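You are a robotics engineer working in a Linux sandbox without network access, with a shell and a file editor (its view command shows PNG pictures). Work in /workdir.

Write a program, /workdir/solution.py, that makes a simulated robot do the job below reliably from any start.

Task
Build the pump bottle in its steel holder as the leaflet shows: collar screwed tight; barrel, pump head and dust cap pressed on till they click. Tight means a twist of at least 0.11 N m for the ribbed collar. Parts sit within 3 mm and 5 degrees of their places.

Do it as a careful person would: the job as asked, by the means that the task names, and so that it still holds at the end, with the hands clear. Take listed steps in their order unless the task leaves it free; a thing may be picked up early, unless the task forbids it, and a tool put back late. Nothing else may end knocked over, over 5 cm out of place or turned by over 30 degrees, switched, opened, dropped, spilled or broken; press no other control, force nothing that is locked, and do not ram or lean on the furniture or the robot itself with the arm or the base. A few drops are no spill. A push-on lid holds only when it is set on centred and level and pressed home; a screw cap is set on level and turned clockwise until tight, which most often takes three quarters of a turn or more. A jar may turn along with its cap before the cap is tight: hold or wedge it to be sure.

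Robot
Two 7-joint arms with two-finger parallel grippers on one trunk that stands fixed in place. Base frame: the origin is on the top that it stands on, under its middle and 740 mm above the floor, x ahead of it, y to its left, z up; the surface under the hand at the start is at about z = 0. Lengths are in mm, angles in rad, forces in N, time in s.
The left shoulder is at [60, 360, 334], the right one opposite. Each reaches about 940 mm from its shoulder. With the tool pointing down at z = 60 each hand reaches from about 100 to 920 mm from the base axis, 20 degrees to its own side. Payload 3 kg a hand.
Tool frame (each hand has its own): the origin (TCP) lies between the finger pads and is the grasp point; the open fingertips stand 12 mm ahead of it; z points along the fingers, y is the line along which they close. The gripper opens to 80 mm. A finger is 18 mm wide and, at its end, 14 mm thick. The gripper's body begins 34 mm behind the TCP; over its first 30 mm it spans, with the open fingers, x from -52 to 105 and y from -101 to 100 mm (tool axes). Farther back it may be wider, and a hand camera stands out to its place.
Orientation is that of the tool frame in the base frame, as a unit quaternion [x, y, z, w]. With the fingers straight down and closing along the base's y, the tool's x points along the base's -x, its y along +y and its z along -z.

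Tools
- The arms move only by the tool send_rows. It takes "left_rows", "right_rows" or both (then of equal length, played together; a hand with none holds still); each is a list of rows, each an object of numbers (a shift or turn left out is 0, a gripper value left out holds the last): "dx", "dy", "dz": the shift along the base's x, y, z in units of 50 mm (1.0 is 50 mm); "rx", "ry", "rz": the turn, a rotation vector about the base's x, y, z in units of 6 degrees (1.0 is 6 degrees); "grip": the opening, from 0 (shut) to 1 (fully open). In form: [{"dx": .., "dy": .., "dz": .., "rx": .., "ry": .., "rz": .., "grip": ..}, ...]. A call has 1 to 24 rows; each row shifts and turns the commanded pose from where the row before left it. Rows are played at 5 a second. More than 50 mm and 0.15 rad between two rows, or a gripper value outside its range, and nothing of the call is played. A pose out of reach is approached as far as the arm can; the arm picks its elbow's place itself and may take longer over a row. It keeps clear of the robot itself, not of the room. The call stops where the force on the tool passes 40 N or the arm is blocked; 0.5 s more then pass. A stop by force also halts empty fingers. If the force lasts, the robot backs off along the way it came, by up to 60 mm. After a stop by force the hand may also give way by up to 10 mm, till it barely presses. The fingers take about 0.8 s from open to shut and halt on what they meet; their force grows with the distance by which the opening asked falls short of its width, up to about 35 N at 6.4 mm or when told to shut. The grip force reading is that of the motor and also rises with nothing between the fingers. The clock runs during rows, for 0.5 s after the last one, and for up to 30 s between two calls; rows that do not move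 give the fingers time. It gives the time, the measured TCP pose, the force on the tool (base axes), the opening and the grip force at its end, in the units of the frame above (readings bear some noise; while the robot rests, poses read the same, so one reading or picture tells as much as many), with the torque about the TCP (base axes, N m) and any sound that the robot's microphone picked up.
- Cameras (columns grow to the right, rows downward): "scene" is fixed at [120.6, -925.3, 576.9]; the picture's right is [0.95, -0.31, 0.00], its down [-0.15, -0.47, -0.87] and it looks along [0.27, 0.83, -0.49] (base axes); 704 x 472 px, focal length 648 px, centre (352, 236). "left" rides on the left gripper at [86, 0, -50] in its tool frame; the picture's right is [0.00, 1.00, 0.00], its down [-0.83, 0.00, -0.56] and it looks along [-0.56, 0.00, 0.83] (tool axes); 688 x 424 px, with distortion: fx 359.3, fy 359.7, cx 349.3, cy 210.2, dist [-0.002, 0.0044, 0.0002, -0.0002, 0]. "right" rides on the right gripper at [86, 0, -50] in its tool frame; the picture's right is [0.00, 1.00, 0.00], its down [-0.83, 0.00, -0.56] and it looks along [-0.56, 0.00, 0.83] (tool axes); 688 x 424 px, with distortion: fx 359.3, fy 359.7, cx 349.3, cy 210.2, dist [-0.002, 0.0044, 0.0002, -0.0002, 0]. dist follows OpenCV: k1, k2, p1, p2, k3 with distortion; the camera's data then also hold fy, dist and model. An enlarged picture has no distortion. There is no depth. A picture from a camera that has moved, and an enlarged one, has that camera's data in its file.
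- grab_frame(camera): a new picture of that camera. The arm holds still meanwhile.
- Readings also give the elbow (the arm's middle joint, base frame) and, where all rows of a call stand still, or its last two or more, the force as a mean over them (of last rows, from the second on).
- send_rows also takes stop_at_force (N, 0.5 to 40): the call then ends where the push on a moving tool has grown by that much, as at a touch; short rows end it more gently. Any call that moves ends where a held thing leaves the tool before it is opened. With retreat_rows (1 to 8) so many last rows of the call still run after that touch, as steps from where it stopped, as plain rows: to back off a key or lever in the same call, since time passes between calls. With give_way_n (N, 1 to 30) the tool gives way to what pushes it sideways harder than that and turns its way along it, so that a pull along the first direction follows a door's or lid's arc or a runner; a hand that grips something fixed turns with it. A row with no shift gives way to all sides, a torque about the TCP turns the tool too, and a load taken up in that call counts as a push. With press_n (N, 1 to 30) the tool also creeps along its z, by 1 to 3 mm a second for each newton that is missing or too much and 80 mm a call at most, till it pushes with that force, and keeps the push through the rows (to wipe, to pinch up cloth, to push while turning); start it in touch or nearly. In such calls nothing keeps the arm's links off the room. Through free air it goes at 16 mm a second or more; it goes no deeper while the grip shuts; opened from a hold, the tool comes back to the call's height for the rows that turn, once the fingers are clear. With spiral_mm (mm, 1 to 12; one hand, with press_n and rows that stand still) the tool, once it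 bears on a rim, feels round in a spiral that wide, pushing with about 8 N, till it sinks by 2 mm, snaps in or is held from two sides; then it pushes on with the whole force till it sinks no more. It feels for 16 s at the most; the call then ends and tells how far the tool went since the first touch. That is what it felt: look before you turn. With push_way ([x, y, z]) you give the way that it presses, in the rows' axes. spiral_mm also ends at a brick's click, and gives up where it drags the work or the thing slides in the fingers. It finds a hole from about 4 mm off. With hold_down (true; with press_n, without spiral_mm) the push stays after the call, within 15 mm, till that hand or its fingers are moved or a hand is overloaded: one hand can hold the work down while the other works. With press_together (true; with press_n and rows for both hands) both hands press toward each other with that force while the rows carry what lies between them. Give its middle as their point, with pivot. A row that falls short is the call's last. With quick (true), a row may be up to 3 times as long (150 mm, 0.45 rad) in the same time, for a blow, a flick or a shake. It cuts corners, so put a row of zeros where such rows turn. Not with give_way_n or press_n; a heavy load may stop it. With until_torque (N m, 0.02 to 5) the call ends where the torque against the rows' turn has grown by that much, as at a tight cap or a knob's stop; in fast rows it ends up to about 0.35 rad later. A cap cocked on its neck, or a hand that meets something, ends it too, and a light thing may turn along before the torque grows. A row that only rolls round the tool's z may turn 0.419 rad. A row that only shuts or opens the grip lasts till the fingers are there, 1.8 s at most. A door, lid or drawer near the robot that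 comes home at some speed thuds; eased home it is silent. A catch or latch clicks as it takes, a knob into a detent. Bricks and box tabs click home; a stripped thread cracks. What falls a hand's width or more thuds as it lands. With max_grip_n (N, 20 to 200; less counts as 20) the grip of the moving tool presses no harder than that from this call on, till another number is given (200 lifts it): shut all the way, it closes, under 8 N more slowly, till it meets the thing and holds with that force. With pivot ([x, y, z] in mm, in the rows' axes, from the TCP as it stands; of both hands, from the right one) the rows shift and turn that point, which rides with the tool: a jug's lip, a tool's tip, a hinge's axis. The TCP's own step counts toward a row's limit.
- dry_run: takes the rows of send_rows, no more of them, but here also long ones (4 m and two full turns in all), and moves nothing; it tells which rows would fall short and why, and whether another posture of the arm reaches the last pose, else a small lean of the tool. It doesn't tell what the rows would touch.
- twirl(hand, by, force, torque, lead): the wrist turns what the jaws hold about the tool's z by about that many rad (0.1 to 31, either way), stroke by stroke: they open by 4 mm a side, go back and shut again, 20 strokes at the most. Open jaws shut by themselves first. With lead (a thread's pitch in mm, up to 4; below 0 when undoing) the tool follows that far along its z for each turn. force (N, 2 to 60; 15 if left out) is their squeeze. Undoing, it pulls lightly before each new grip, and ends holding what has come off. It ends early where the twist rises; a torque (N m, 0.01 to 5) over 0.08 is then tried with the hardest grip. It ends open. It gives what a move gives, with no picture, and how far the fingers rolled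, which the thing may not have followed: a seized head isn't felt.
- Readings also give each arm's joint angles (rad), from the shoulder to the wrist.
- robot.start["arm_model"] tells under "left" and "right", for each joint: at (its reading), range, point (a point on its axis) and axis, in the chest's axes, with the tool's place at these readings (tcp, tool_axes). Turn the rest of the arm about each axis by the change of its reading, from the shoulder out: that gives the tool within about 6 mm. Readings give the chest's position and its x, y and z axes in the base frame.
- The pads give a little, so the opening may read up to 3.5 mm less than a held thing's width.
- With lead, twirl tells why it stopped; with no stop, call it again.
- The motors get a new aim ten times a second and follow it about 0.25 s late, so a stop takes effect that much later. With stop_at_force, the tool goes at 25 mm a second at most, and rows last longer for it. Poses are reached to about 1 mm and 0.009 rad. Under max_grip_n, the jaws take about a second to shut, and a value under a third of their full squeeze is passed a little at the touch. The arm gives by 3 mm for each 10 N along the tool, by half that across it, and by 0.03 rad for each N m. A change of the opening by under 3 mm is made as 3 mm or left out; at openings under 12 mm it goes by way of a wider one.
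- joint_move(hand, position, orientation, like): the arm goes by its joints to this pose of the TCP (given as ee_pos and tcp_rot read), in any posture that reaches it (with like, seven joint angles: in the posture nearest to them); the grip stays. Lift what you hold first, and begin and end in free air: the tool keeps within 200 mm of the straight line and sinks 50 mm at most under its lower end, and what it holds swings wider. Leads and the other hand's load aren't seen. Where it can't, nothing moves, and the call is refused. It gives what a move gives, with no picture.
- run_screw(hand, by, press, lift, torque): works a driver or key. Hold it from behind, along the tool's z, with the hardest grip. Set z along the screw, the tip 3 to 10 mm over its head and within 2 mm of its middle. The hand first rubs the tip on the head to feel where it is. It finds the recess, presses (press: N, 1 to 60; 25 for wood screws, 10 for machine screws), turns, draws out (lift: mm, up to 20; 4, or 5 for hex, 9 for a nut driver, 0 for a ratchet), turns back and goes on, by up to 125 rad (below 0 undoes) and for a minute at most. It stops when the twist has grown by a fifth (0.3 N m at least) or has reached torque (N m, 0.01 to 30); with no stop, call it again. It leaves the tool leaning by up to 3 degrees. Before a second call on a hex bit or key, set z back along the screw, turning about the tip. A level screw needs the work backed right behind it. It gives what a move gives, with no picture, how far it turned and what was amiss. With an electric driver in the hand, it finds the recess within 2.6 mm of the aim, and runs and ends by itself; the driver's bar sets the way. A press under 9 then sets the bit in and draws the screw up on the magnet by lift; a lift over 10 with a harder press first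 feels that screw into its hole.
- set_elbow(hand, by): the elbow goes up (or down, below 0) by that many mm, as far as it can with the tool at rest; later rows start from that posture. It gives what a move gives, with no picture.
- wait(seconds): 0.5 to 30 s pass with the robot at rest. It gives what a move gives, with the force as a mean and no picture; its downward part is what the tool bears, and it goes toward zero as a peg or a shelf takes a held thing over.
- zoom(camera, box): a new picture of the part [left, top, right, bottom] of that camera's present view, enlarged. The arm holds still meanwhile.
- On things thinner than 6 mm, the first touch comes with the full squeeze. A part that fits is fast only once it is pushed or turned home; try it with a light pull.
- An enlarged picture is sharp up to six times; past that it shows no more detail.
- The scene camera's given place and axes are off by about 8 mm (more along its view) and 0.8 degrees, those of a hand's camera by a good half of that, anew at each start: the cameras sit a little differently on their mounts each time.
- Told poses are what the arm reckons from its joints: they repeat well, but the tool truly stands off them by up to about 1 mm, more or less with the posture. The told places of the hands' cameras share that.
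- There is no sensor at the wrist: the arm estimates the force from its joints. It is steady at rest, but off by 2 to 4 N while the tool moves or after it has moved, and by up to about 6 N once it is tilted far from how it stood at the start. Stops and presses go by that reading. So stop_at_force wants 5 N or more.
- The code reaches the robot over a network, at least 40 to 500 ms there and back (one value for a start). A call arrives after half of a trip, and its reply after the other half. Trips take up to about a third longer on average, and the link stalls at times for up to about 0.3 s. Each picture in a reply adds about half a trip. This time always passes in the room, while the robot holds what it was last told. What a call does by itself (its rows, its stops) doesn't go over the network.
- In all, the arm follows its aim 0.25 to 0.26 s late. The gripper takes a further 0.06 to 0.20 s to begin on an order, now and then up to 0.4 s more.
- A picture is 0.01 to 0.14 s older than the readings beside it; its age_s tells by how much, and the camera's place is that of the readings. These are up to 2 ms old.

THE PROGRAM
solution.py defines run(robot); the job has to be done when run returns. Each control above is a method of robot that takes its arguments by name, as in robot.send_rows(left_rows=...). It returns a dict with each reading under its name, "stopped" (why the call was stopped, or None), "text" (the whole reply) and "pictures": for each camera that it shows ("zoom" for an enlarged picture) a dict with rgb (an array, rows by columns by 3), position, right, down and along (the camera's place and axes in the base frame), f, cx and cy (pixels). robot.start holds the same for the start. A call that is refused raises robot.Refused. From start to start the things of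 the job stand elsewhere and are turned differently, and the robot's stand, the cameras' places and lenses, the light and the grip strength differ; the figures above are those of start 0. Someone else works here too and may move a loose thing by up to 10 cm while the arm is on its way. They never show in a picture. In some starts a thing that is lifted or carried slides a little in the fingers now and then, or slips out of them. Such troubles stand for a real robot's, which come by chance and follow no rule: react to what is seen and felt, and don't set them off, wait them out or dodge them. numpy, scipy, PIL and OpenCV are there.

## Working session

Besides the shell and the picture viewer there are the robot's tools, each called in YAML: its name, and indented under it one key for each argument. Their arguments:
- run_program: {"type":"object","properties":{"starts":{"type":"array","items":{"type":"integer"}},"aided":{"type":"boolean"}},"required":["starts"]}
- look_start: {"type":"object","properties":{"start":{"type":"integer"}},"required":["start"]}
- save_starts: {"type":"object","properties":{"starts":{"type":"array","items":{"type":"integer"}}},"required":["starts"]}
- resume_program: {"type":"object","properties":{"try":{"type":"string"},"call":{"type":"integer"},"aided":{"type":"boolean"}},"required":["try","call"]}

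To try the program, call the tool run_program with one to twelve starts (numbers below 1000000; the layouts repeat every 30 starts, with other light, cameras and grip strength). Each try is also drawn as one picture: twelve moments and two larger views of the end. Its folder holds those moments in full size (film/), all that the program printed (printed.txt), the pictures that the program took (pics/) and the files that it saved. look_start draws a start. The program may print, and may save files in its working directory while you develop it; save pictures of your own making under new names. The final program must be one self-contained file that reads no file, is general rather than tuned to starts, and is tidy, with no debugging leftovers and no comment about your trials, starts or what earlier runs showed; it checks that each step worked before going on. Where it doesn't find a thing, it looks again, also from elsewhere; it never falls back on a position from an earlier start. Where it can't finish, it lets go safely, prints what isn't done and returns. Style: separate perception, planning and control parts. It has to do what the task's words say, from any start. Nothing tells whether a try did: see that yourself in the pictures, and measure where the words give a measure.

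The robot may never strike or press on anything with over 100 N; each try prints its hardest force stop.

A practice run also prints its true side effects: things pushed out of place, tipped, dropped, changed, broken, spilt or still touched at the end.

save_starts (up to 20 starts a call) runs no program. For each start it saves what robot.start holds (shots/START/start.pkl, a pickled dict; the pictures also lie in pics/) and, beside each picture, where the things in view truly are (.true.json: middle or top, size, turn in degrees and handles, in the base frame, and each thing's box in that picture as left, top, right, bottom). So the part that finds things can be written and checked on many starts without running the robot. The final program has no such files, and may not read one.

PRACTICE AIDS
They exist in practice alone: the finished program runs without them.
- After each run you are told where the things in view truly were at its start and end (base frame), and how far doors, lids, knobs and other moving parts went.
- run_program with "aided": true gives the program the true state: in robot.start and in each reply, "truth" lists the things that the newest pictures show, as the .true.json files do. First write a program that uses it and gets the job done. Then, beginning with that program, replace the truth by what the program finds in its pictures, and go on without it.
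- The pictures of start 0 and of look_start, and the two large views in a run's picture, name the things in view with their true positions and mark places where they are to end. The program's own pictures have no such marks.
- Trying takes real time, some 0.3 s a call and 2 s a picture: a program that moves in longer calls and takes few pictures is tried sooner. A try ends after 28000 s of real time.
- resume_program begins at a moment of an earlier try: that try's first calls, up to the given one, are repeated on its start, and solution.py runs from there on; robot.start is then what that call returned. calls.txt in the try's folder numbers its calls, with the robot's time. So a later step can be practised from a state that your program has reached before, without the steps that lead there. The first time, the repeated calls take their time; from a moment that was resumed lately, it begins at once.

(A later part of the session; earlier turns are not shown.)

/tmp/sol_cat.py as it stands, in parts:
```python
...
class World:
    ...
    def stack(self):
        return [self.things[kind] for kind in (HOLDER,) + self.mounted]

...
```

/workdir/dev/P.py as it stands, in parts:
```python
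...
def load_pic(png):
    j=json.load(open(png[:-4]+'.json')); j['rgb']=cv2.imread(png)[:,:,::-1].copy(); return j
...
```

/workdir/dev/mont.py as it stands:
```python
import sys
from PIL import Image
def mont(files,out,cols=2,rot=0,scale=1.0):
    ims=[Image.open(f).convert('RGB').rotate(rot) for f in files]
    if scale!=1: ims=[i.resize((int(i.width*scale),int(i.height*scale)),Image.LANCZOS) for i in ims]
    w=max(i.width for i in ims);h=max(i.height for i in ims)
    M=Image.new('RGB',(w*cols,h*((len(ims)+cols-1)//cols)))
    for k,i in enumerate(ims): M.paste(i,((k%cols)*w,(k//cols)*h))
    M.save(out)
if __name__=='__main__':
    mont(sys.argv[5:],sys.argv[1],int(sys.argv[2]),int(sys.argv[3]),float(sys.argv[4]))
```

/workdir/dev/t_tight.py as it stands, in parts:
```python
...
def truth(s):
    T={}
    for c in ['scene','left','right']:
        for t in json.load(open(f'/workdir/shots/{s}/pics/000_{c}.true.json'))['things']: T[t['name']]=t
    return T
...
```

```bash
cd /workdir && sed -n 360,710p src/30_control.py; cat dev/tail.py
```

```text
        if seen.score < 0.7 * thing.kind.least_score or np.linalg.norm(seen.base - thing.base) > 3:
            return None
        return seen

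    def check_load(self, arm):
        """How the held part sits in the fingers."""
        pose = arm.pose
        held = arm.load.thing(pose)
        low = held.at(0.4 * min(held.kind.hold, held.kind.height))
        view = arm.close_up(low, np.hypot(held.kind.hold / 2, held.kind.radius) + 4)
        x, y, z = pose.axes.T
        finder = self.finders[held.kind]
        seen = finder.refine([view], held, (2.0 * x, 0.6 * y, 3.0 * z), (0.08 * np.cross(y, held.axis),))
        kept = finder.refine([view], held, 0.4 * pose.axes.T)
        self.note("load", held, seen, kept.score)
        if seen.score < 0.7 * held.kind.least_score:
            raise Setback(f"the {held.kind.name} is not seen in the fingers as it was taken")
        if kept.score < 0.72 * seen.score:
            arm.load = Load.of(seen, pose)


class Builder:
    """Puts the bottle together."""
    ATTEMPTS = 7

    def __init__(self, robot):
        self.link, start = Link(robot), robot.start
        chest, chest_axes = np.array(start["chest position"]), np.array(start["chest axes"])
        chains = {side: Chain(start["arm_model"][side], chest, chest_axes) for side in SIDES}
        self.world = World([(chest, 25.0)] + [(chain.shoulder + rise * UP, radius) for chain in chains.values()
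                                              for rise, radius in ((90, 80.0), (-175, 100.0))])
        self.planners = {side: Planner(self.world, chain) for side, chain in chains.items()}
        self.arms = {side: Arm(self.link, side, planner) for side, planner in self.planners.items()}
        self.left = self.arms["left"]
        self.watch = Watch(self.world, self.arms)
        self.finished, self.faults = 0, []

    def build(self):
        setbacks, troubled = 0, True
        while self.finished < len(STEPS) and setbacks < self.ATTEMPTS:
            try:
                if troubled:
                    self.take_stock(thorough=setbacks % 3 == 2)
                    troubled = False
                else:
                    self.install(STEPS[self.finished])
                    setbacks = 0
            except Setback as setback:
                print(f"Setback: {setback}.")
                setbacks, troubled = setbacks + 1, True
        self.let_go()
        for arm in self.arms.values():
            with suppress(Setback):
                arm.park()
        self.faults += [f"the {kind.name} is not in place" for kind in STEPS[self.finished:]]
        print("Not done: " + "; ".join(self.faults) + "." if self.faults else "The bottle is built.")

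    def let_go(self):
        """Puts down whatever is held and frees the hands."""
        for arm in sorted(self.arms.values(), key=lambda arm: -arm.pose.position[2]):
            with suppress(Setback):
                if arm.load is not None:
                    arm.rise(40)
                    self.put_down(arm, arm.planner.free_spots(arm.load.kind, arm.pose.position))
            with suppress(Setback):
                arm.release(min(arm.opening + 12, FULL_OPENING))
                if arm.pose.position[2] < 200:
                    arm.rise(110)

    def take_stock(self, thorough):
        """Looks at everything anew, and at how far the bottle has got."""
        world = self.world
        self.let_go()
        views, before = self.watch.survey(thorough), world.mounted
        self.watch.inspect_bottle()
        count = len(world.mounted)
        if count < len(before):
            self.watch.find_parts(views, thorough)
        sound = count == 0 or count <= self.finished and world.seat_gap(world.stack[-1]) < SEATED
        self.finished = count if sound else count - 1

    def install(self, kind):
        if kind not in self.world.mounted:
            self.fetch(kind)
            self.set_on(kind)
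        if kind is COLLAR:
            self.run_down()
            self.tighten()
        elif kind.rest:
            self.press_home(kind)
        if self.watch.seat_gap(kind) > SEATED:
            raise Setback(f"the {kind.name} is not seen in its place")
        self.finished += 1
        print(f"The {kind.name} is in place.")

    # ---- taking parts up and putting them down

    def take_over(self, arm):
        """Makes one arm the one that works."""
        for other in self.arms.values():
            if other is not arm:
                other.park()
        if not arm.calibrated:
            self.watch.calibrate(arm)

    def fetch(self, kind):
        """Ends with the part hanging straight down from the left hand."""
        world, left, shunned = self.world, self.left, None
        if kind not in world.things:
            raise Setback(f"the {kind.name} is not to be seen")
        for _ in range(6):
            self.take_over(left)
            with suppress(NoWay):
                self.watch.locate(left, kind)
            thing = world.things[kind]
            grasp = self.pick(left, thing, left.planner.top_grasps(thing, left.pose, shunned) if thing.lean < 5 else [])
            if grasp is None:
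                self.transfer(thing)
                shunned = None
            elif left.opening < kind.width + (-0.2 if kind is HEAD else 1.5):
                return left.rise(25)
            else:
                # The pads are on the head's nozzle, or the part has keeled over.
                shunned, world.things[kind] = left.pose.yaw, thing
                left.release(grasp.opening)
                left.rise(60)
        raise Setback(f"the {kind.name} cannot be taken from above")

    def pick(self, arm, thing, grasps):
        """Closes the hand on a part by the first grasp that there is a way to."""
        kind = thing.kind
        for grasp in islice(grasps, 16):
            hover = grasp.pose.moved(max(thing.skin()[:, 2].max() + 35 - grasp.pose.position[2], 45) * UP)
            arm.grip(grasp.opening)
            if not arm.travel(hover, [grasp.pose]):
                continue
            if self.watch.still_there(arm, thing) is None:
                raise Setback(f"the {kind.name} has moved")
            arm.line_up(hover.position - 16 * UP, 0.8)
            if arm.feel((grasp.pose.position[2] - arm.pose.position[2]) * UP, 4.0, 8.0) > 2.5:
                raise Setback(f"the fingers met something beside the {kind.name}")
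            arm.grip(0)
            if not kind.least_width - 4 < arm.opening < kind.girth + 4:
                raise Setback(f"the fingers did not close on the {kind.name}")
            arm.load = Load.of(thing, arm.pose)
            arm.load.base[1] = arm.load.axis[1] = 0.0
            del self.world.things[kind]
            return grasp
        return None

    def transfer(self, thing):
        """Brings a part to a free spot near the left arm, and stands it up if that can be done."""
        spots = self.left.planner.free_spots(thing.kind, thing.middle)
        for side, righting in choose_carriers(self.planners, thing, spots):
            arm = self.arms[side]
            self.take_over(arm)
            seen = thing if arm is self.left else self.watch.locate(arm, thing.kind)
            options = list(arm.planner.transfers(seen, arm.pose, spots, righting))
            grasp = self.pick(arm, seen, [grasp for grasp, _ in options])
            if grasp is not None:
                arm.rise(30)
                return self.put_down(arm, spots, next(lean for g, lean in options if g is grasp))
        raise Setback(f"the {thing.kind.name} cannot be reached")

    def put_down(self, arm, spots, lean=0.0):
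        """Puts the held part on one of the spots; where it meets something early, on another one."""
        kind, retries = arm.load.kind, 2
        for spot in spots:
            poses = (pose for pose in islice(arm.planner.landings(arm.load, [spot], arm.pose, lean), 6)
                     if abs(lean) < 45 or self.left.planner.can_right(arm.load.thing(pose), spots))
            pose = next((pose for pose in poses if arm.travel(pose.moved(50 * UP), [pose])), None)
            if pose is None:
                continue
            arm.feel(pose.moved(9 * UP).position - arm.pose.position, step=5.0, force=9.0)
            if arm.feel_down(TCP, pose.position[2]) > 12 and retries:
                retries -= 1
                arm.rise(40)
                continue
            thing = arm.load.thing(pose)
            arm.release(kind.girth + 12)
            self.world.things[kind] = thing if thing.lean > 45 else Thing(kind, np.r_[thing.base[:2], BOARD_TOP])
            self.watch.candidates.pop(kind, None)
            return arm.rise(max(thing.skin()[:, 2].max() + 35 - arm.pose.position[2], 40))
        raise Setback(f"there is no room to put the {kind.name} down")

    # ---- at the bottle

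    def set_on(self, kind):
        """Lowers the held part onto the bottle until it rests there, and lets it go."""
        world, arm = self.world, self.left
        below, goal = world.stack[-1], world.seated(kind, loose=True).base
        entry = np.r_[goal[:2], max(thing.at(thing.kind.height)[2] for thing in world.stack) + 3]
        hover = entry + 50 * UP
        yaws = arm.planner.bottle_yaws(arm.load, goal, arm.pose)
        if not any(arm.travel(arm.load.carrier(hover, yaw), [arm.load.carrier(goal, yaw)]) for yaw in yaws):
            raise Setback("there is no way to the bottle")
        yaw = arm.pose.yaw
        world.reached = max(world.reached, world.mounted + (kind,), key=len)
        for _ in range(3):
            if self.watch.still_there(arm, below) is None:
                raise Setback("the bottle has moved")
            self.watch.check_load(arm)
            arm.move(arm.load.carrier(entry + 20 * UP, yaw), step=12)
            arm.line_up(entry, 0.4, arm.load.base)
            gap = arm.feel_down(arm.load.base, goal[2])
            self.watch.note("gap", gap, arm.pose.place(arm.load.base) - goal)
            if gap > 2.5:
                arm.press(10, spiral_mm=3)
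                arm.press(2, rows=8)
                gap = arm.pose.place(arm.load.base)[2] - goal[2]
                self.watch.note("gap after spiral", gap, arm.pose.place(arm.load.base) - goal)
            if gap <= 2.5:
                arm.release(kind.width + 14)
                world.mount(world.seated(kind, loose=True))
                return arm.rise(kind.height - kind.hold + FINGERTIP + 15)
            arm.move(arm.pose.at_height(arm.load.carrier(hover, yaw).position[2]), step=10)
        raise Setback(f"the {kind.name} does not go on")

    def go_over(self, point):
        """Brings the left hand, fingers down, to a point over the bottle."""
        arm = self.left
        if level_distance(arm.pose.position, point) < 5 and abs(arm.pose.tilt) < 5:
            arm.move(Pose(point, arm.pose.yaw), step=12)
        else:
            arm.travel_to_any(Pose(point, arm.pose.yaw + turn) for turn in (0, 60, -60, 120, -120))

    def press_home(self, kind):
        """Presses on the part's top with the shut fingers until it clicks."""
        arm, top = self.left, self.world.seated(kind, loose=True).at(kind.height + FINGERTIP)
        self.go_over(top + 20 * UP)
        arm.grip(0)
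        arm.line_up(top + 5 * UP, 0.6)
        gap = arm.feel_down(TCP, top[2] - kind.rest)
        self.watch.note("press gap", gap)
        if gap > kind.rest + 3.5:
            raise Setback(f"the {kind.name} stands too high to be pressed")
        for force in (14, 20, 25, 30, 30):
            reply = arm.press(force, rows=8)
            self.watch.note("press", force, arm.pose.position - top, arm.read("force"), reply.get("heard"))
            if "snap" in reply.get("heard", ""):
                break
        arm.rise(40)

    def free_turn(self, way, most):
        """How far the left hand can turn about the bottle, either way."""
        arm, pose = self.left, self.left.pose
        most = arm.planner.room_to_turn(pose, way * most, arm.opening)
        return next((angle for angle in np.linspace(most, 0, 6, endpoint=False)
                     if arm.can_follow([pose, pose.turned(way * angle)])), 0.0)

    def run_down(self):
        """Turns the collar down its thread; pressing on it keeps the bottle from turning along."""
        arm, world = self.left, self.world
        seat = world.seated(COLLAR).base
        height = world.things[COLLAR].base[2] - seat[2]
        arm.grip(COLLAR.girth + 14)
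        self.go_over(seat + (COLLAR.hold + 45) * UP)
        arm.line_up(seat + (COLLAR.hold + 28) * UP, 0.6)
        left = 360 * height / THREAD_PITCH + 20
        for _ in range(6):
            if left < 5:
                break
            arm.move(arm.pose, arm.pose.turned(self.free_turn(1, 270)))
            grasp = seat + (COLLAR.hold + 2 + THREAD_PITCH * left / 360) * UP
            if arm.feel(grasp - arm.pose.position, step=4.0, force=8.0) > 3:
                raise Setback("the fingers met something beside the collar")
            stroke = self.free_turn(-1, min(left, 270))
            arm.grip(0)
            arm.press(15)
            count = int(stroke / 8) + 1
            arm.play([{"rz": -stroke / count / 6}] * count, press_n=15)
            self.watch.note("stroke", stroke, arm.pose.position, arm.read("force"))
            arm.press(2, rows=8)
            arm.grip(COLLAR.girth + 14)
            left -= stroke
        arm.rise(50)
        if self.watch.seat_gap(COLLAR) > SEATED:
            raise Setback("the collar has not gone down its thread")

    def tighten(self):
        """Turns the collar while the other hand holds the barrel, until both feel it tight."""
        for hold, turn in plan_tightening(self.planners)[:5]:
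            holder, turner = self.arms[hold.side], self.arms[turn.side]
            turner.park()
            try:
                tight = (self.enter(holder, hold, HOLDING_OPENING, shut=True)
                         and self.enter(turner, turn, COLLAR.girth + 14, shut=False)
                         and self.wind_up(holder, turner))
            finally:
                self.leave(turner, turn, COLLAR.girth + 14)
                self.leave(holder, hold, HOLDING_OPENING)
            if tight:
                return
        self.faults.append("the collar is screwed down, but its twist could not be measured")

    def enter(self, arm, stance, opening, shut):
        """Brings a hand round the bottle; tells whether it got there."""
        grasp, near, *_ = stance.way
        arm.grip(opening)
        try:
            arm.swing(stance.way[-1], stance.posture)
        except Setback:
            return False
        if not arm.can_follow(stance.way[::-1] + ([] if shut else [grasp.turned(-STROKE)])):
            return False
        arm.move(near.at_height(grasp.position[2] + 110), step=15)
        for pose in (near.at_height(grasp.position[2] + 25), grasp):
            if arm.feel(pose.position - arm.pose.position, step=5.0, force=9.0) > 3:
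                return False
        if shut:
            arm.grip(0)
        return not shut or abs(arm.opening - BARREL.width) < 3.5

    def leave(self, arm, stance, opening):
        if level_distance(arm.pose.position, stance.way[0].position) < 60:
            arm.grip(opening)
            onward = [pose for pose in stance.way if pose.position[2] > arm.pose.position[2] + 5]
            if onward:
                arm.move(*onward, step=15)
        arm.park()

    def wind_up(self, holder, turner):
        """Turns the collar in small steps until the twist shows in both hands."""
        def twists():
            return np.array([turner.read("torque")[2], -holder.read("torque")[2]])

        start = turner.pose
        for _ in range(14):
            turner.grip(0)
            rest = np.mean([twists() for _ in range(3) if turner.play([STILL])], 0)
            felt = []
            for _ in range(int(STROKE)):
                turner.play([{"rz": -1 / 6}])
                felt.append(twists() - rest)
                self.watch.note("twist", felt[-1], turner.read("force"), holder.read("force"))
                if (felt[-1] > (2 * TIGHT, 3 * TIGHT)).all():
                    return True
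            if np.mean(felt[-6:], 0).min() > 1.8 * TIGHT:
                return True
            turner.grip(COLLAR.girth + 14)
            turner.move(start)
        return False


def run(robot):
    Builder(robot).build()


# ---- DEV
import pickle, sys, time, traceback
np.set_printoptions(precision=2, suppress=True, linewidth=220)
NAMES={HOLDER:'steel bottle holder',FOOT:'bottle foot',PISTON:'piston',BARREL:'frosted barrel',PUMP:'pump',COLLAR:'ribbed collar',HEAD:'pump head',CAP:'dust cap'}
DEV={'truth':{}, 'n':0, 'views':[], 'calls':0}
_call=Link.call
def call(self,name,**a):
    t0=time.time(); think=t0-DEV.get('t1',t0); r=_call(self,name,**a); DEV['calls']+=1; DEV['t1']=time.time(); DEV['think']=DEV.get('think',0)+think
    if r.get('truth'): DEV['truth'].update({t['name']:t for t in r['truth']})
    extra=[k+':'+str(v) for k,v in r.items() if not k.startswith(('left_','right_','chest','clock','stopped','text','pictures','truth','arm_model','every row','stops so far','left joints allow','right joints allow','taken')) and 'times; it has' not in k]
    extra=[e[:170] for e in extra]
    with open('log.txt','a') as f:
        s=a.get('hand') or a.get('camera') or ('left' if 'left_rows' in a else 'right'); R=self.readings
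        if s not in('left','right'): s='left'
        P=Pose.of(R[s+'_ee_pos'],Rotation.from_quat(R[s+'_tcp_rot']).as_matrix())
        print(DEV['calls'],R['clock'],'%.0f/%.0f'%(think,DEV['t1']-t0),name,s,len(a.get(s+'_rows',[])),{k:v for k,v in a.items() if not k.endswith('rows') and k in('press_n','stop_at_force','spiral_mm','max_grip_n')} or '',P.position,'%.1f %.1f %.1f'%(P.yaw,P.tilt,P.roll),R[s+'_force'],R[s+'_opening'],(r.get('stopped') or '')[:60],extra or '',file=f)
    if any('lean' in e or 'thud' in e for e in extra): print('   !!',DEV['calls'],extra)
    return r
Link.call=call
_view=Arm.view
def view(self,picture):
    v=_view(self,picture); DEV['views'].append(dict(pic=picture,side=self.side,view=v,pose=self.pose,opening=self.opening)); del DEV['views'][:-2]; return v
Arm.view=view
def note(self,tag,*a):
    if a and isinstance(a[0],Thing):
        old,seen,x=a; t=DEV['truth'].get(NAMES.get(old.kind)); n=2 if tag=='examine' else 1
        print('   #%d'%DEV['n'],DEV['calls'],tag,old.kind.name,seen.base,'d',seen.base-old.base,'l%.1f s%.2f x%.2f'%(seen.lean,seen.score,x),('err %s'%(seen.middle-t['centre']) if t else ''))
        vs=DEV['views'][-n:]
        pickle.dump(dict(tag=tag,kind=old.kind.name,old=(old.base,old.axis),seen=(seen.base,seen.axis,seen.score),truth=t,pics=[(v['pic'],v['view'].hidden,v['pose'].position,v['pose'].axes,v['opening']) for v in vs],mount=vars(vs[0]['view'].mount).copy(),board=vars(self.world.board)),open('fit%03d.pkl'%DEV['n'],'wb')); DEV['n']+=1
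    else: print('   ',DEV['calls'],tag,*a)
Watch.note=note
def dump(b,name):
    w=b.world
    pickle.dump(dict(calls=DEV['calls'],board=w.board and vars(w.board),leaflet=w.leaflet and vars(w.leaflet),built=(len(w.mounted),len(w.reached),b.finished),things={k.name:(t.base,t.axis,t.score) for k,t in w.things.items()},mounts={s:(vars(a.mount),a.calibrated) for s,a in b.arms.items()}),open(name,'wb'))
def restore(b,name):
    d=pickle.load(open(name,'rb')); w=b.world; K={k.name:k for k in STEPS+(HOLDER,RING)}; DEV['calls']=d['calls']
    w.board=Board(**d['board']); w.leaflet=Leaflet(**d['leaflet']); w.mounted,w.reached,b.finished=STEPS[:d['built'][0]],STEPS[:d['built'][1]],d['built'][2]; w.things={K[n]:Thing(K[n],*t) for n,t in d['things'].items()}
    for s,(m,c) in d['mounts'].items(): b.arms[s].mount=Mount(**m); b.arms[s].calibrated=c
_install=Builder.install
def install(self,kind):
    dump(self,'state_%s_%d.pkl'%(kind.name,DEV['calls'])); print('--',kind.name,'call',DEV['calls'],'clock',self.link.readings['clock'],'real %.0f'%(time.time()-DEV['t0']),flush=True); return _install(self,kind)
Builder.install=install
_tighten=Builder.tighten
def tighten(self):
    dump(self,'state_tighten_%d.pkl'%DEV['calls']); return _tighten(self)
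Builder.tighten=tighten
_survey=Watch.survey
def survey(self,*a):
    try: return _survey(self,*a)
    finally:
        m=self.arms['left'].mount; print('   survey',m.shift,np.degrees(m.turn),m.grey,' '.join('%s %s l%d s%.2f'%(k.name[:3],t.middle.round().astype(int),t.lean,t.score) for k,t in self.world.things.items()))
Watch.survey=survey
def run(robot):
    DEV['t0']=time.time()
    if RESUME:
        s0=pickle.load(open(RESUME.rsplit('/',1)[0]+'/start.pkl','rb')); robot.start={**s0,**{k:v for k,v in robot.start.items() if k!='pictures'}}
    pickle.dump(robot.start,open('start.pkl','wb'))
    b=Builder(robot)
    if RESUME:
        restore(b,RESUME); ts=b.take_stock; b.take_stock=lambda thorough:setattr(b,'take_stock',ts)
    out=sys.stdout; sys.stdout=open('out.txt','w',1)
    try: b.build()
    except Exception: traceback.print_exc(file=sys.stdout)
    print('end call',DEV['calls'],'clock',b.link.readings['clock'],'real %.0f think %.0f rss %d'%(time.time()-DEV['t0'],DEV['think'],__import__('resource').getrusage(0).ru_maxrss/1024)); sys.stdout=out
    print(''.join(l for l in open('out.txt') if l.startswith(('Setback','Not done','The bottle is','end call','Traceback')) or 'Error' in l))
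```

```bash
cd /workdir && cat dev/lg.sh dev/ou.sh dev/sub.py; ls runs | tail -20; ls runs/032_start16 | grep -v fit; dev/ou.sh 032_start16 'Setback|--|Not|end' 60 160
```

```text
#!/bin/bash
# lg.sh run from to [width]
awk -v a=$2 -v b=$3 '$1>=a && $1<=b' /workdir/runs/$1/log.txt | sed 's/left hand would fall short//; s/right hand would fall short//; s/(1 is at the shoulder)//; s/another posture of the arm reaches.*/AP/; s/no clear posture reaches.*/NC/; s/the arm would meet the/X/; s/send_rows/sr/; s/stop_at_force/F/; s/the force on the tool changed/touch/' | awk '{$2="";$3="";print}' | cut -c1-${4:-170}
#!/bin/bash
grep -v "twist\|press \|stroke" /workdir/runs/$1/out.txt | sed -n "/$2/,\$p" | head -${3:-15} | cut -c1-${4:-150}
def sub(f,a,b,n=1):
    f={'k':'/workdir/src/00_parts.py','v':'/workdir/src/10_perception.py','p':'/workdir/src/20_planning.py','c':'/workdir/src/30_control.py','t':'/workdir/dev/tail.py'}.get(f,f)
    s=open(f).read(); assert s.count(a)>=1,(f,a); assert n!=1 or s.count(a)==1,(f,a,s.count(a)); open(f,'w').write(s.replace(a,b))
def between(f,a,b,new):
    f={'k':'/workdir/src/00_parts.py','v':'/workdir/src/10_perception.py','p':'/workdir/src/20_planning.py','c':'/workdir/src/30_control.py','t':'/workdir/dev/tail.py'}.get(f,f)
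    s=open(f).read(); assert s.count(a)==1,(a,s.count(a)); i=s.index(a); j=s.index(b,i); open(f,'w').write(s[:i]+new+s[j:])
029_start112
029_start16
029_start2
030_start16
031_start12
031_start16
031_start18
031_start2
031_start5
031_start7
031_start82
031_start9
032_start12
032_start13
032_start14
032_start16
032_start25
032_start27
032_start7
032_start9
calls.txt
film
film.png
log.txt
out.txt
pics
printed.txt
solution.py
start.pkl
state_barrel_128.pkl
state_collar_240.pkl
state_foot_43.pkl
state_piston_92.pkl
state_pump_206.pkl
state_tighten_345.pkl
```

```bash
cd /workdir && dev/ou.sh 032_start25 'Setback|--|Not|end|cap' 60 200; echo; dev/ou.sh 032_start14 'Setback|--|Not|end|survey' 60 260
```

```text
(no output)
```

```bash
cd /workdir && grep -n 'Setback\|^--\|Not\|^end' runs/032_start16/out.txt | cut -c1-160; echo;  grep -n 'Setback\|^--\|Not\|^end' runs/032_start25/out.txt | cut -c1-160; echo;  grep -n 'Setback\|^--\|Not\|^end' runs/032_start14/out.txt | cut -c1-160
```

```text
2:-- foot call 43 clock 72.0 real 105
10:-- piston call 92 clock 123.6 real 157
18:-- barrel call 128 clock 162.6 real 201
31:-- pump call 206 clock 259.3 real 333
39:-- collar call 240 clock 295.6 real 368
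53:Setback: the right hand did not get through.
58:Setback: the right hand did not get through.
62:Setback: the right hand did not get through.
65:Setback: the right hand did not get through.
68:Setback: the right hand did not get through.
72:Setback: the right hand did not get through.
75:Setback: the right hand did not get through.
78:Not done: the collar is not in place; the head is not in place; the cap is not in place.
79:end call 375 clock 481.5 real 621 think 100 rss 346

2:-- foot call 38 clock 60.6 real 102
10:-- piston call 80 clock 114.3 real 152
20:-- barrel call 144 clock 194.0 real 229
34:-- pump call 250 clock 365.1 real 401
44:-- collar call 332 clock 460.3 real 491
77:-- head call 495 clock 718.0 real 932
94:-- cap call 603 clock 872.7 real 1097
98:Setback: the cap has left the fingers.
101:-- cap call 665 clock 969.7 real 1171
106:Setback: the cap has left the fingers.
109:-- cap call 727 clock 1056.4 real 1243
112:Setback: the cap has left the fingers.
115:-- cap call 777 clock 1129.6 real 1302
118:Setback: the cap has left the fingers.
121:-- cap call 831 clock 1207.3 real 1363
135:end call 912 clock 1326.9 real 1498 think 212 rss 359

2:-- foot call 51 clock 53.5 real 93
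10:Setback: the foot is not seen in its place.
13:-- foot call 139 clock 160.5 real 224
16:-- piston call 145 clock 166.3 real 229
24:-- barrel call 206 clock 230.6 real 289
29:Setback: there is no way to the bottle.
32:-- barrel call 323 clock 337.6 real 402
46:-- pump call 407 clock 438.5 real 525
54:-- collar call 442 clock 479.0 real 562
63:Setback: the left hand finds no way.
66:-- collar call 612 clock 633.0 real 804
84:-- head call 679 clock 742.0 real 996
95:-- cap call 733 clock 800.7 real 1081
113:end call 906 clock 991.5 real 1358 think 165 rss 332
```

```bash
cd /workdir && dev/lg.sh 032_start16 340 375 230
```

```text
340   dry_run left 4 [ 180.1 -224. 182.9] -169.6 0.0 -0.2 [-0.8, -1.5, -0.8] 54.2
341   sr left 3 [ 214.9 -218.8 217.6] -169.7 -15.1 0.2 [0.9, 1.4, 1.0] 54.2
342   zoom left 0 [ 214.9 -218.8 217.6] -169.7 -15.1 0.2 [0.9, 1.4, 1.0] 54.2
343   dry_run left 6 [ 214.9 -218.8 217.6] -169.7 -15.1 0.2 [0.9, 1.4, 1.0] 54.2
344   sr left 9 [ 192.6 -189.5 216.5] -109.4 -15.0 -0.3 [1.0, 0.2, -1.5] 54.2
345   zoom left 0 [ 192.6 -189.5 216.5] -109.4 -15.0 -0.3 [1.0, 0.2, -1.5] 54.2
346   dry_run left 5 [ 192.6 -189.5 216.5] -109.4 -15.0 -0.3 [1.0, 0.2, -1.5] 54.2
347   sr left 5 [ 192.7 -189.5 340.8] -109.4 -15.0 -0.3 [-1.2, -2.3, -0.7] 54.2
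348   joint_move left 0 [429.3 360.7 420.2] 10.1 0.1 -0.1 [0.4, 0.1, -1.2] 54.2
349   sr right 1 [-237.8 -785.5 420.1] -124.9 -0.0 0.3 [-1.8, -0.7, 2.7] 64.1
350   joint_move right 0 [ 399.8 -752.9 419.6] -48.9 0.2 -0.1 [-1.7, -1.5, -0.5] 64.1
351   joint_move right 0 [ 194. -216.5 398.2] -150.0 -70.0 0.0 [-1.9, 0.3, 0.4] 64.1
352   dry_run right 10 [ 194. -216.5 398.2] -150.0 -70.0 0.0 [-1.9, 0.3, 0.4] 64.1
353   sr right 13 [ 193.8 -216.2 203.1] -150.0 -70.1 0.0 [-3.5, 0.8, 1.7] 64.1
354   sr right 17 {'F': 9.0} [ 193.6 -216.5 118.9] -150.0 -70.1 -0.1 [-0.7, -0.6, 0.7] 64.1
355   sr right 6 {'F': 9.0} [ 186. -221.2 93. ] -150.0 -70.1 -0.1 [-1.4, 0.0, 1.9] 64.1
356   sr right 1 [ 186. -221.2 93. ] -150.0 -70.1 -0.1 [-1.5, 0.0, 2.0] 39.1
357   sr right 1 [ 186. -221.2 93. ] -150.0 -70.1 -0.1 [-1.3, -0.1, 1.8] 64.1
358   sr right 22 [ 193. -216. 399.2] -150.0 -69.9 0.1 [-2.4, -0.7, -1.2] 64.1
359   joint_move right 0 [ 385.9 -284.3 360.9] 116.9 -30.8 62.3 [-0.5, -0.3, -0.7] 64.1 stopped (right hand): the arm was blocked; the commanded pos ['the right wrist leant on something, up to 113 N:']
360   sr left 1 [429.7 359.7 419.8] 10.0 0.1 0.0 [0.0, -0.8, -0.9] 66.1 ['the right wrist leant on something, up to 14 N:']
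361   sr right 1 [ 386.4 -284.5 360.8] 117.2 -31.1 61.8 [-1.4, -0.7, -0.7] 76.0 ['the right wrist leant on something, up to 14 N:']
362   joint_move right 0 [ 386.3 -284.6 360.9] 116.3 -30.4 62.2 [-0.6, -0.7, 0.5] 76.0 stopped (right hand): the arm was blocked (hand on something ['the right wrist leant on something, up to 32 N:', 'hardest press of base, trunk 
363   sr left 1 [429.7 359.7 419.8] 10.0 0.1 0.0 [-0.6, -1.2, -1.0] 78.0 ['the right wrist leant on something, up to 11 N:', 'hardest press of base, trunk or arm so far:31 N']
364   sr right 1 [ 386.3 -284.5 360.7] 116.3 -30.4 62.2 [-0.6, -0.6, 0.5] 80.0 ['hardest press of base, trunk or arm so far:31 N']
365   joint_move right 0 [ 387.5 -286.7 358.9] 112.1 -26.8 62.5 [-1.9, -0.1, 0.7] 80.0 stopped (right hand): the arm was blocked (hand on something ['the right wrist leant on something, up to 28 N:', 'hardest press of base, trunk 
366   sr left 1 [429.7 359.7 419.8] 10.0 0.1 0.0 [-0.6, -1.0, -0.7] 78.0 ['hardest press of base, trunk or arm so far:31 N']
367   joint_move right 0 [ 388.5 -288.1 356.7] 107.5 -22.3 62.8 [-1.4, -0.1, 0.1] 80.0 stopped (right hand): the arm was blocked (hand on something ['the right wrist leant on something, up to 36 N:', 'hardest press of base, trunk 
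368   sr left 1 [429.8 359.6 419.8] 10.0 0.1 0.0 [-1.5, -1.0, -1.9] 78.0 ['hardest press of base, trunk or arm so far:34 N']
369   joint_move right 0 [ 389. -288.8 355.5] 105.1 -20.2 62.9 [-1.2, -0.5, 0.6] 80.0 stopped (right hand): the arm was blocked (hand on something ['the right wrist leant on something, up to 31 N:', 'hardest press of base, trunk o
370   sr left 1 [429.7 359.8 419.8] 10.0 0.1 0.0 [-2.5, -1.2, -0.7] 78.0 ['the right wrist leant on something, up to 6 N:', 'hardest press of base, trunk or arm so far:34 N']
371   joint_move right 0 [ 389.7 -290.4 354.2] 101.5 -17.0 63.0 [-1.4, 0.2, 0.9] 80.0 stopped (right hand): the arm was blocked (hand on something ['the right wrist leant on something, up to 38 N:', 'hardest press of base, trunk o
372   sr left 1 [429.8 359.6 419.8] 10.0 0.1 0.0 [-1.0, -0.8, -1.6] 78.0 ['hardest press of base, trunk or arm so far:35 N']
373   joint_move right 0 [ 390.3 -291.3 353. ] 99.0 -14.8 63.0 [-1.3, -1.9, -1.5] 80.0 stopped (right hand): the arm was blocked; the commanded pos ['the right wrist leant on something, up to 28 N:', 'hardest press of base, trunk 
374   sr left 1 [429.7 359.8 419.8] 10.0 0.1 0.0 [0.0, -0.4, -1.0] 78.0 ['the right wrist leant on something, up to 8 N:', 'hardest press of base, trunk or arm so far:35 N']
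375   joint_move right 0 [ 391. -292.8 352. ] 97.5 -13.6 62.8 [-1.3, -2.0, -0.2] 80.0 stopped (right hand): the arm was blocked; the commanded pos ['the right wrist leant on something, up to 35 N:', 'hardest press of base, trunk o
```

```bash
cd /workdir && sed -n 348,362p runs/032_start16/calls.txt | cut -c1-420; ls runs/032_start16/film; grep '^359\|^360\|^362' runs/032_start16/log.txt
```

```text
348 437.0 s joint_move
349 438.9 s send_rows
350 442.4 s joint_move
351 447.9 s joint_move
352 447.9 s dry_run
353 451.1 s send_rows
354 455.1 s send_rows
355 456.8 s send_rows
356 458.0 s send_rows
357 459.2 s send_rows
358 464.2 s send_rows
359 466.7 s joint_move
360 467.7 s send_rows
361 468.6 s send_rows
362 469.5 s joint_move
00_0s.png
01_22s.png
02_61s.png
03_83s.png
04_105s.png
05_132s.png
06_166s.png
07_211s.png
08_262s.png
09_326s.png
10_403s.png
11_482s.png
359 466.7 0/1 joint_move right 0  [ 385.9 -284.3  360.9] 116.9 -30.8 62.3 [-0.5, -0.3, -0.7] 64.1 stopped (right hand): the arm was blocked; the commanded pos ['the right wrist leant on something, up to 113 N:']
360 467.7 0/1 send_rows left 1  [429.7 359.7 419.8] 10.0 0.1 0.0 [0.0, -0.8, -0.9] 66.1  ['the right wrist leant on something, up to 14 N:']
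362 469.5 0/1 joint_move right 0  [ 386.3 -284.6  360.9] 116.3 -30.4 62.2 [-0.6, -0.7, 0.5] 76.0 stopped (right hand): the arm was blocked (hand on something ['the right wrist leant on something, up to 32 N:', 'hardest press of base, trunk or arm so far:31 N']
```

View /workdir/runs/032_start16/film.png

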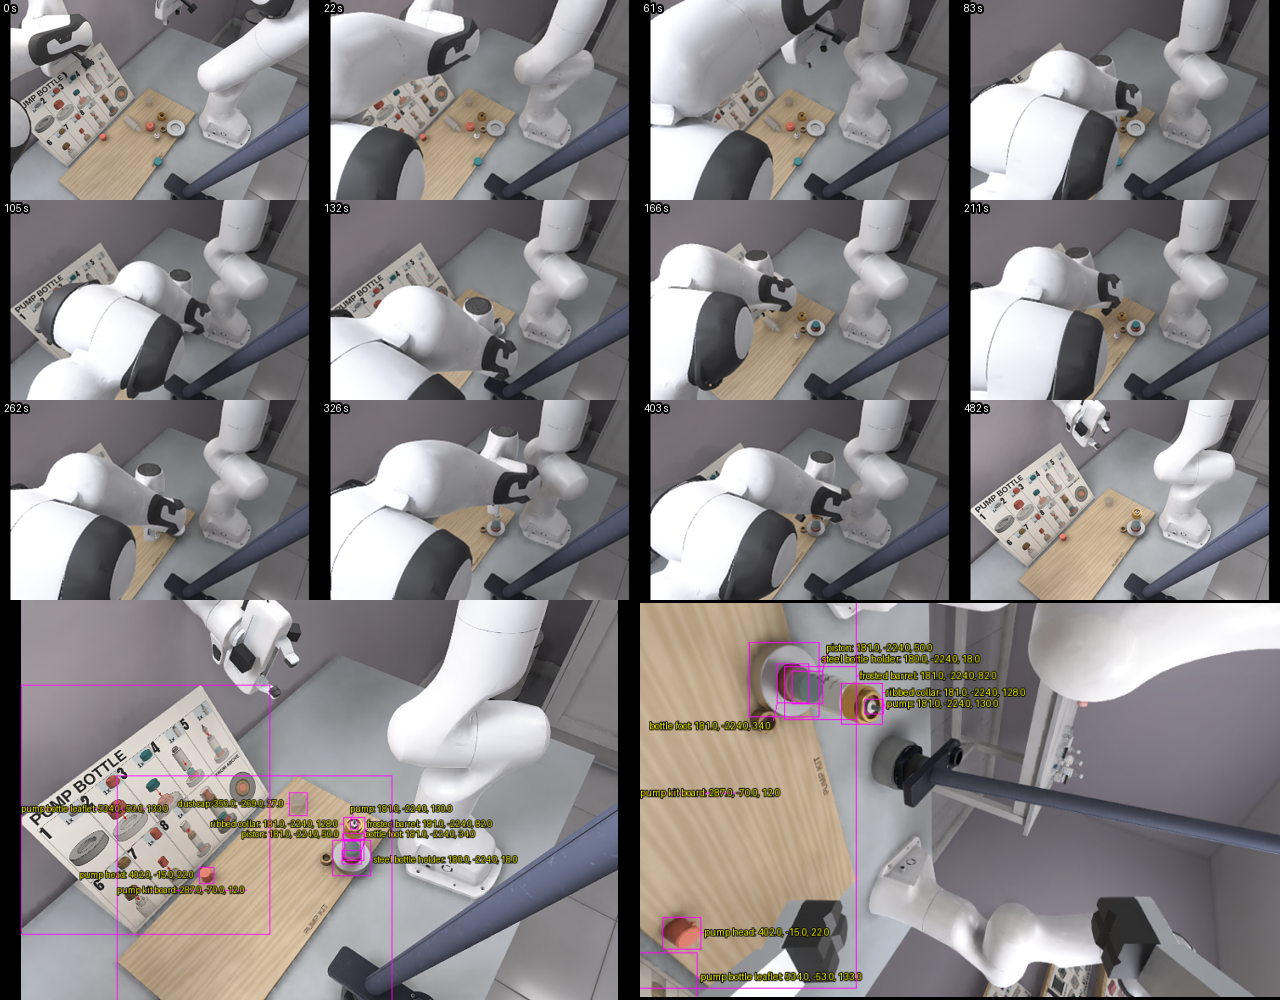

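```bash
cd /workdir && cat dev/P.py; cat dev/t_tight.py; ls shots | wc -l; ls shots/16 shots/16/pics; python dev/mont.py /tmp/m.png 3 0 0.6 shots/{16,9,27,14,0,25}/pics/*scene.png
```

```text
import sys,pickle,glob,time
src=''.join(open('/workdir/src/'+f).read() for f in sorted(__import__('os').listdir('/workdir/src')) if f.endswith('.py'))
import types
M=types.ModuleType('sol'); sys.modules['sol']=M; open('/tmp/sol_cat.py','w').write(src); exec(compile(src,'/tmp/sol_cat.py','exec'),M.__dict__)
globals().update({k:v for k,v in M.__dict__.items() if not k.startswith('__')})
np.set_printoptions(precision=2,suppress=True,linewidth=200)
NAMES={'steel bottle holder':HOLDER,'bottle foot':FOOT,'piston':PISTON,'frosted barrel':BARREL,'pump':PUMP,'ribbed collar':COLLAR,'pump head':HEAD,'dust cap':CAP}
def fingers(state,h):
    P=np.array(state[h+'_ee_pos']); Q=Rotation.from_quat(state[h+'_tcp_rot']).as_matrix(); o=state[h+'_opening']/2; out=[]
    for s in(-1,1):
        out.append(np.array([[x,s*(o+y),z] for x in(-11,11) for y in(-1,16) for z in(-7,14)])@Q.T+P)
        out.append(np.array([[x,s*(o+y),z] for x in(-12,12) for y,z in((6,0),(17,0),(10,-34),(30,-34),(30,-20))])@Q.T+P)
    return out
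def draw(view,things,s=1,fd={}):
    im=cv2.resize(view.rgb[:,:,::-1],None,fx=s,fy=s,interpolation=cv2.INTER_CUBIC)
    for t in things:
        F=fd.get(t.kind) or fd.setdefault(t.kind,Finder(t.kind))
        u,v,d,w=F.fine.trace(view,t.base[None],t.axis[None])
        for a,b,c in zip(u[0],v[0],w[0]):
            if c>0 and abs(a)<5000 and abs(b)<5000: cv2.circle(im,(int(((a+.5)*s-.5)*4),int(((b+.5)*s-.5)*4)),3,(0,255,0),-1,cv2.LINE_AA,2)
    return im
import json
def load_pic(png):
    j=json.load(open(png[:-4]+'.json')); j['rgb']=cv2.imread(png)[:,:,::-1].copy(); return j
def pose_of_pic(p):
    A=np.array([p['right'],p['down'],p['along']]); u,_,v=np.linalg.svd(A); A=u@v
    axes=A.T@CAMERA_AXES
    u,_,v=np.linalg.svd(axes); axes=u@v
    return Pose.of(np.array(p['position'])-axes@CAMERA_PLACE,axes)
def view_of(png,m,opening=80,board=None):
    p=load_pic(png); P=pose_of_pic(p)
    return View(p,m,[P.place(h) for h in Hand.finger_hulls(opening)],board)
from P import *
import json
def truth(s):
    T={}
    for c in ['scene','left','right']:
        for t in json.load(open(f'/workdir/shots/{s}/pics/000_{c}.true.json'))['things']: T[t['name']]=t
    return T
def world(s):
    S=pickle.load(open(f'/workdir/shots/{s}/start.pkl','rb')); T=truth(s)
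    ch={h:Chain(S['arm_model'][h],np.array(S['chest position']),np.array(S['chest axes'])) for h in('left','right')}
    W=World([(np.array([0,0,334.]),25.)]+[(c.shoulder+a*UP,r) for c in ch.values() for a,r in ((90,80.),(-175,100.))])
    L=T['pump bottle leaflet']['centre']; B=T['pump kit board']['centre'] if 'pump kit board' in T else [L[0]-242,L[1],0]
    W.board=Board(np.array([B[0],B[1],9.]),Y,np.array([280,135.])); W.leaflet=Leaflet(np.array([L[0]-98,L[1],0.]),unit([-.87,0,.5]),215)
    for n,k in NAMES.items():
        if n not in T: print('missing',n); continue
        t=T[n]; c=np.array(t['centre'],float)
        ax=heading(t['yaw']) if k is BARREL and c[2]<40 else UP
        W.things[k]=Thing(k,c-ax*k.height/2,ax)
        if ax is UP: W.things[k].base[2]=9
    return W,ch
if __name__=='__main__':
  for s in map(int,sys.argv[1:] or range(30)):
    W,ch=world(s); pl=Planner(W,ch['left']); pr=Planner(W,ch['right']); t0=time.time()
    for k in STEPS[:5]: W.mount(W.seated(k))
    h=W.things[HOLDER].base
    P=plan_tightening({'left':pl,'right':pr})
    print(s,h[:2],'dR %.0f dL %.0f'%(level_distance(h,ch['right'].shoulder),level_distance(h,ch['left'].shoulder)),len(P),str([(a.side[0],int(a.way[0].yaw),a.way[0].tilt,int(b.way[0].yaw),int(a.merit),int(b.merit)) for a,b in P[:3]]).replace(' ',''),'%.0fs'%(time.time()-t0),flush=True)
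30
shots/16:
pics
start.pkl

shots/16/pics:
000_left.json
000_left.png
000_left.true.json
000_right.json
000_right.png
000_right.true.json
000_scene.json
000_scene.png
000_scene.true.json
```

View /tmp/m.png

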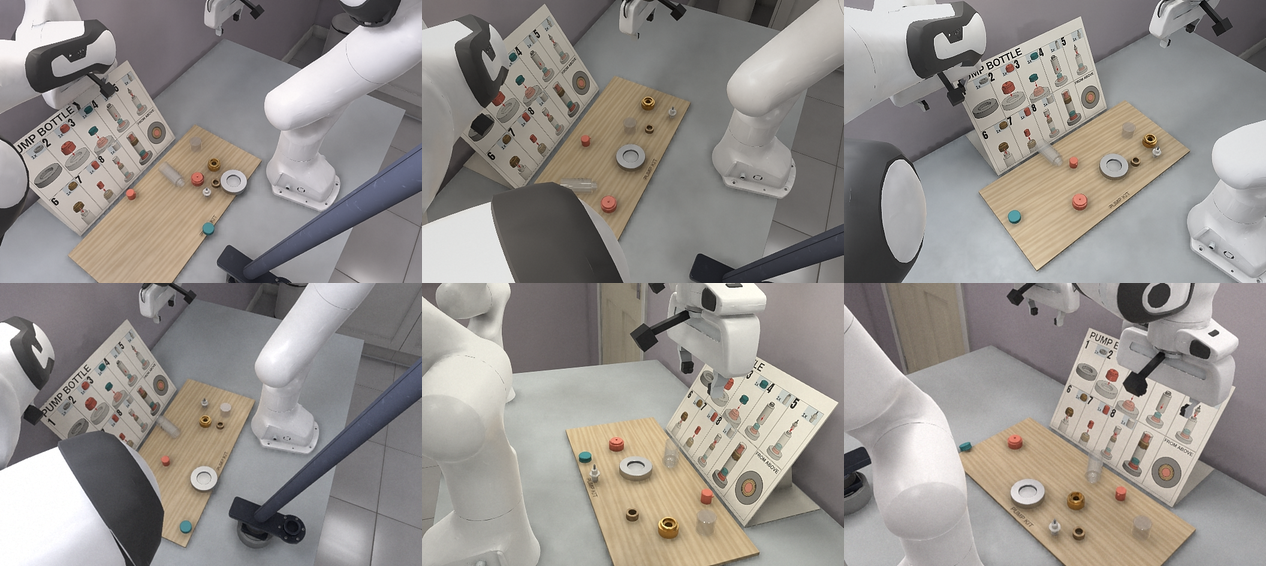

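```bash
cd /workdir/dev && cat > t_wall.py <<'E'
from P import *
from t_tight import truth
tiles=[]
for s in map(int,sys.argv[1:]):
    p=load_pic(f'/workdir/shots/{s}/pics/000_scene.png'); T=truth(s)
    xs=np.arange(300,900,2.); ys=np.arange(-900,700,4.)
    G=np.stack(np.meshgrid(xs,ys),-1); P3=np.dstack([G,np.zeros(G.shape[:2])])-np.array(p['position'])
    z=P3@np.array(p['along']); u=p['f']*(P3@np.array(p['right']))/z+p['cx']; v=p['f']*(P3@np.array(p['down']))/z+p['cy']
    u[z<0]=-10
    im=cv2.remap(p['rgb'][:,:,::-1],u.astype('f4'),v.astype('f4'),cv2.INTER_LINEAR)
    for x in (600,700,800): im[::4,int((x-300)/2)]=(0,255,255)
    L=T['pump bottle leaflet']; cv2.circle(im,(int((L['centre'][0]-300)/2),int((L['centre'][1]+900)/4)),3,(0,0,255),-1)
    cv2.putText(im,str(s),(3,15),0,0.6,(0,0,255),2); tiles.append(im); print(s,L['centre'],L.get('yaw'),L.get('size'),T.get('pump kit board',{}).get('centre'))
while len(tiles)%6: tiles.append(tiles[0]*0)
cv2.imwrite('/tmp/m.png',np.vstack([np.hstack(tiles[i:i+6]) for i in range(0,len(tiles),6)]))
E
python t_wall.py 0 1 2 3 4 5 6 7 8 9 14 16 25 27 11 20 21 28
```

```text
0 [629.0, -220.0, 133.0] -90.0 [420.0, 193.0, 265.0] [387.0, -220.0, 12.0]
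1 [529.0, -220.0, 133.0] -90.0 [420.0, 193.0, 265.0] [287.0, -220.0, 12.0]
2 [629.0, -120.0, 133.0] -90.0 [420.0, 193.0, 265.0] [387.0, -120.0, 12.0]
3 [629.0, -220.0, 133.0] -90.0 [420.0, 193.0, 265.0] [387.0, -220.0, 12.0]
4 [629.0, -120.0, 133.0] -90.0 [420.0, 193.0, 265.0] [387.0, -120.0, 12.0]
5 [529.0, -70.0, 133.0] -90.0 [420.0, 193.0, 265.0] None
6 [529.0, -120.0, 133.0] -90.0 [420.0, 193.0, 265.0] [287.0, -120.0, 12.0]
7 [629.0, -220.0, 133.0] -90.0 [420.0, 193.0, 265.0] [387.0, -220.0, 12.0]
8 [633.0, -66.0, 133.0] -90.0 [420.0, 193.0, 265.0] [387.0, -70.0, 12.0]
9 [635.0, -217.0, 133.0] -90.0 [420.0, 193.0, 265.0] [387.0, -220.0, 12.0]
14 [529.0, -170.0, 133.0] -90.0 [420.0, 193.0, 265.0] [285.0, -163.0, 12.0]
16 [534.0, -53.0, 133.0] -89.0 [420.0, 193.0, 265.0] [287.0, -70.0, 12.0]
25 [629.0, -320.0, 133.0] -90.0 [420.0, 193.0, 265.0] [383.0, -320.0, 12.0]
27 [629.0, -220.0, 133.0] -90.0 [420.0, 193.0, 265.0] [387.0, -220.0, 12.0]
11 [579.0, -220.0, 133.0] -90.0 [420.0, 193.0, 265.0] [337.0, -220.0, 12.0]
20 [581.0, -210.0, 133.0] -90.0 [420.0, 193.0, 265.0] [337.0, -170.0, 12.0]
21 [579.0, -170.0, 133.0] -90.0 [420.0, 193.0, 265.0] [337.0, -170.0, 12.0]
28 [629.0, -120.0, 133.0] -90.0 [420.0, 193.0, 265.0] [387.0, -120.0, 12.0]
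```

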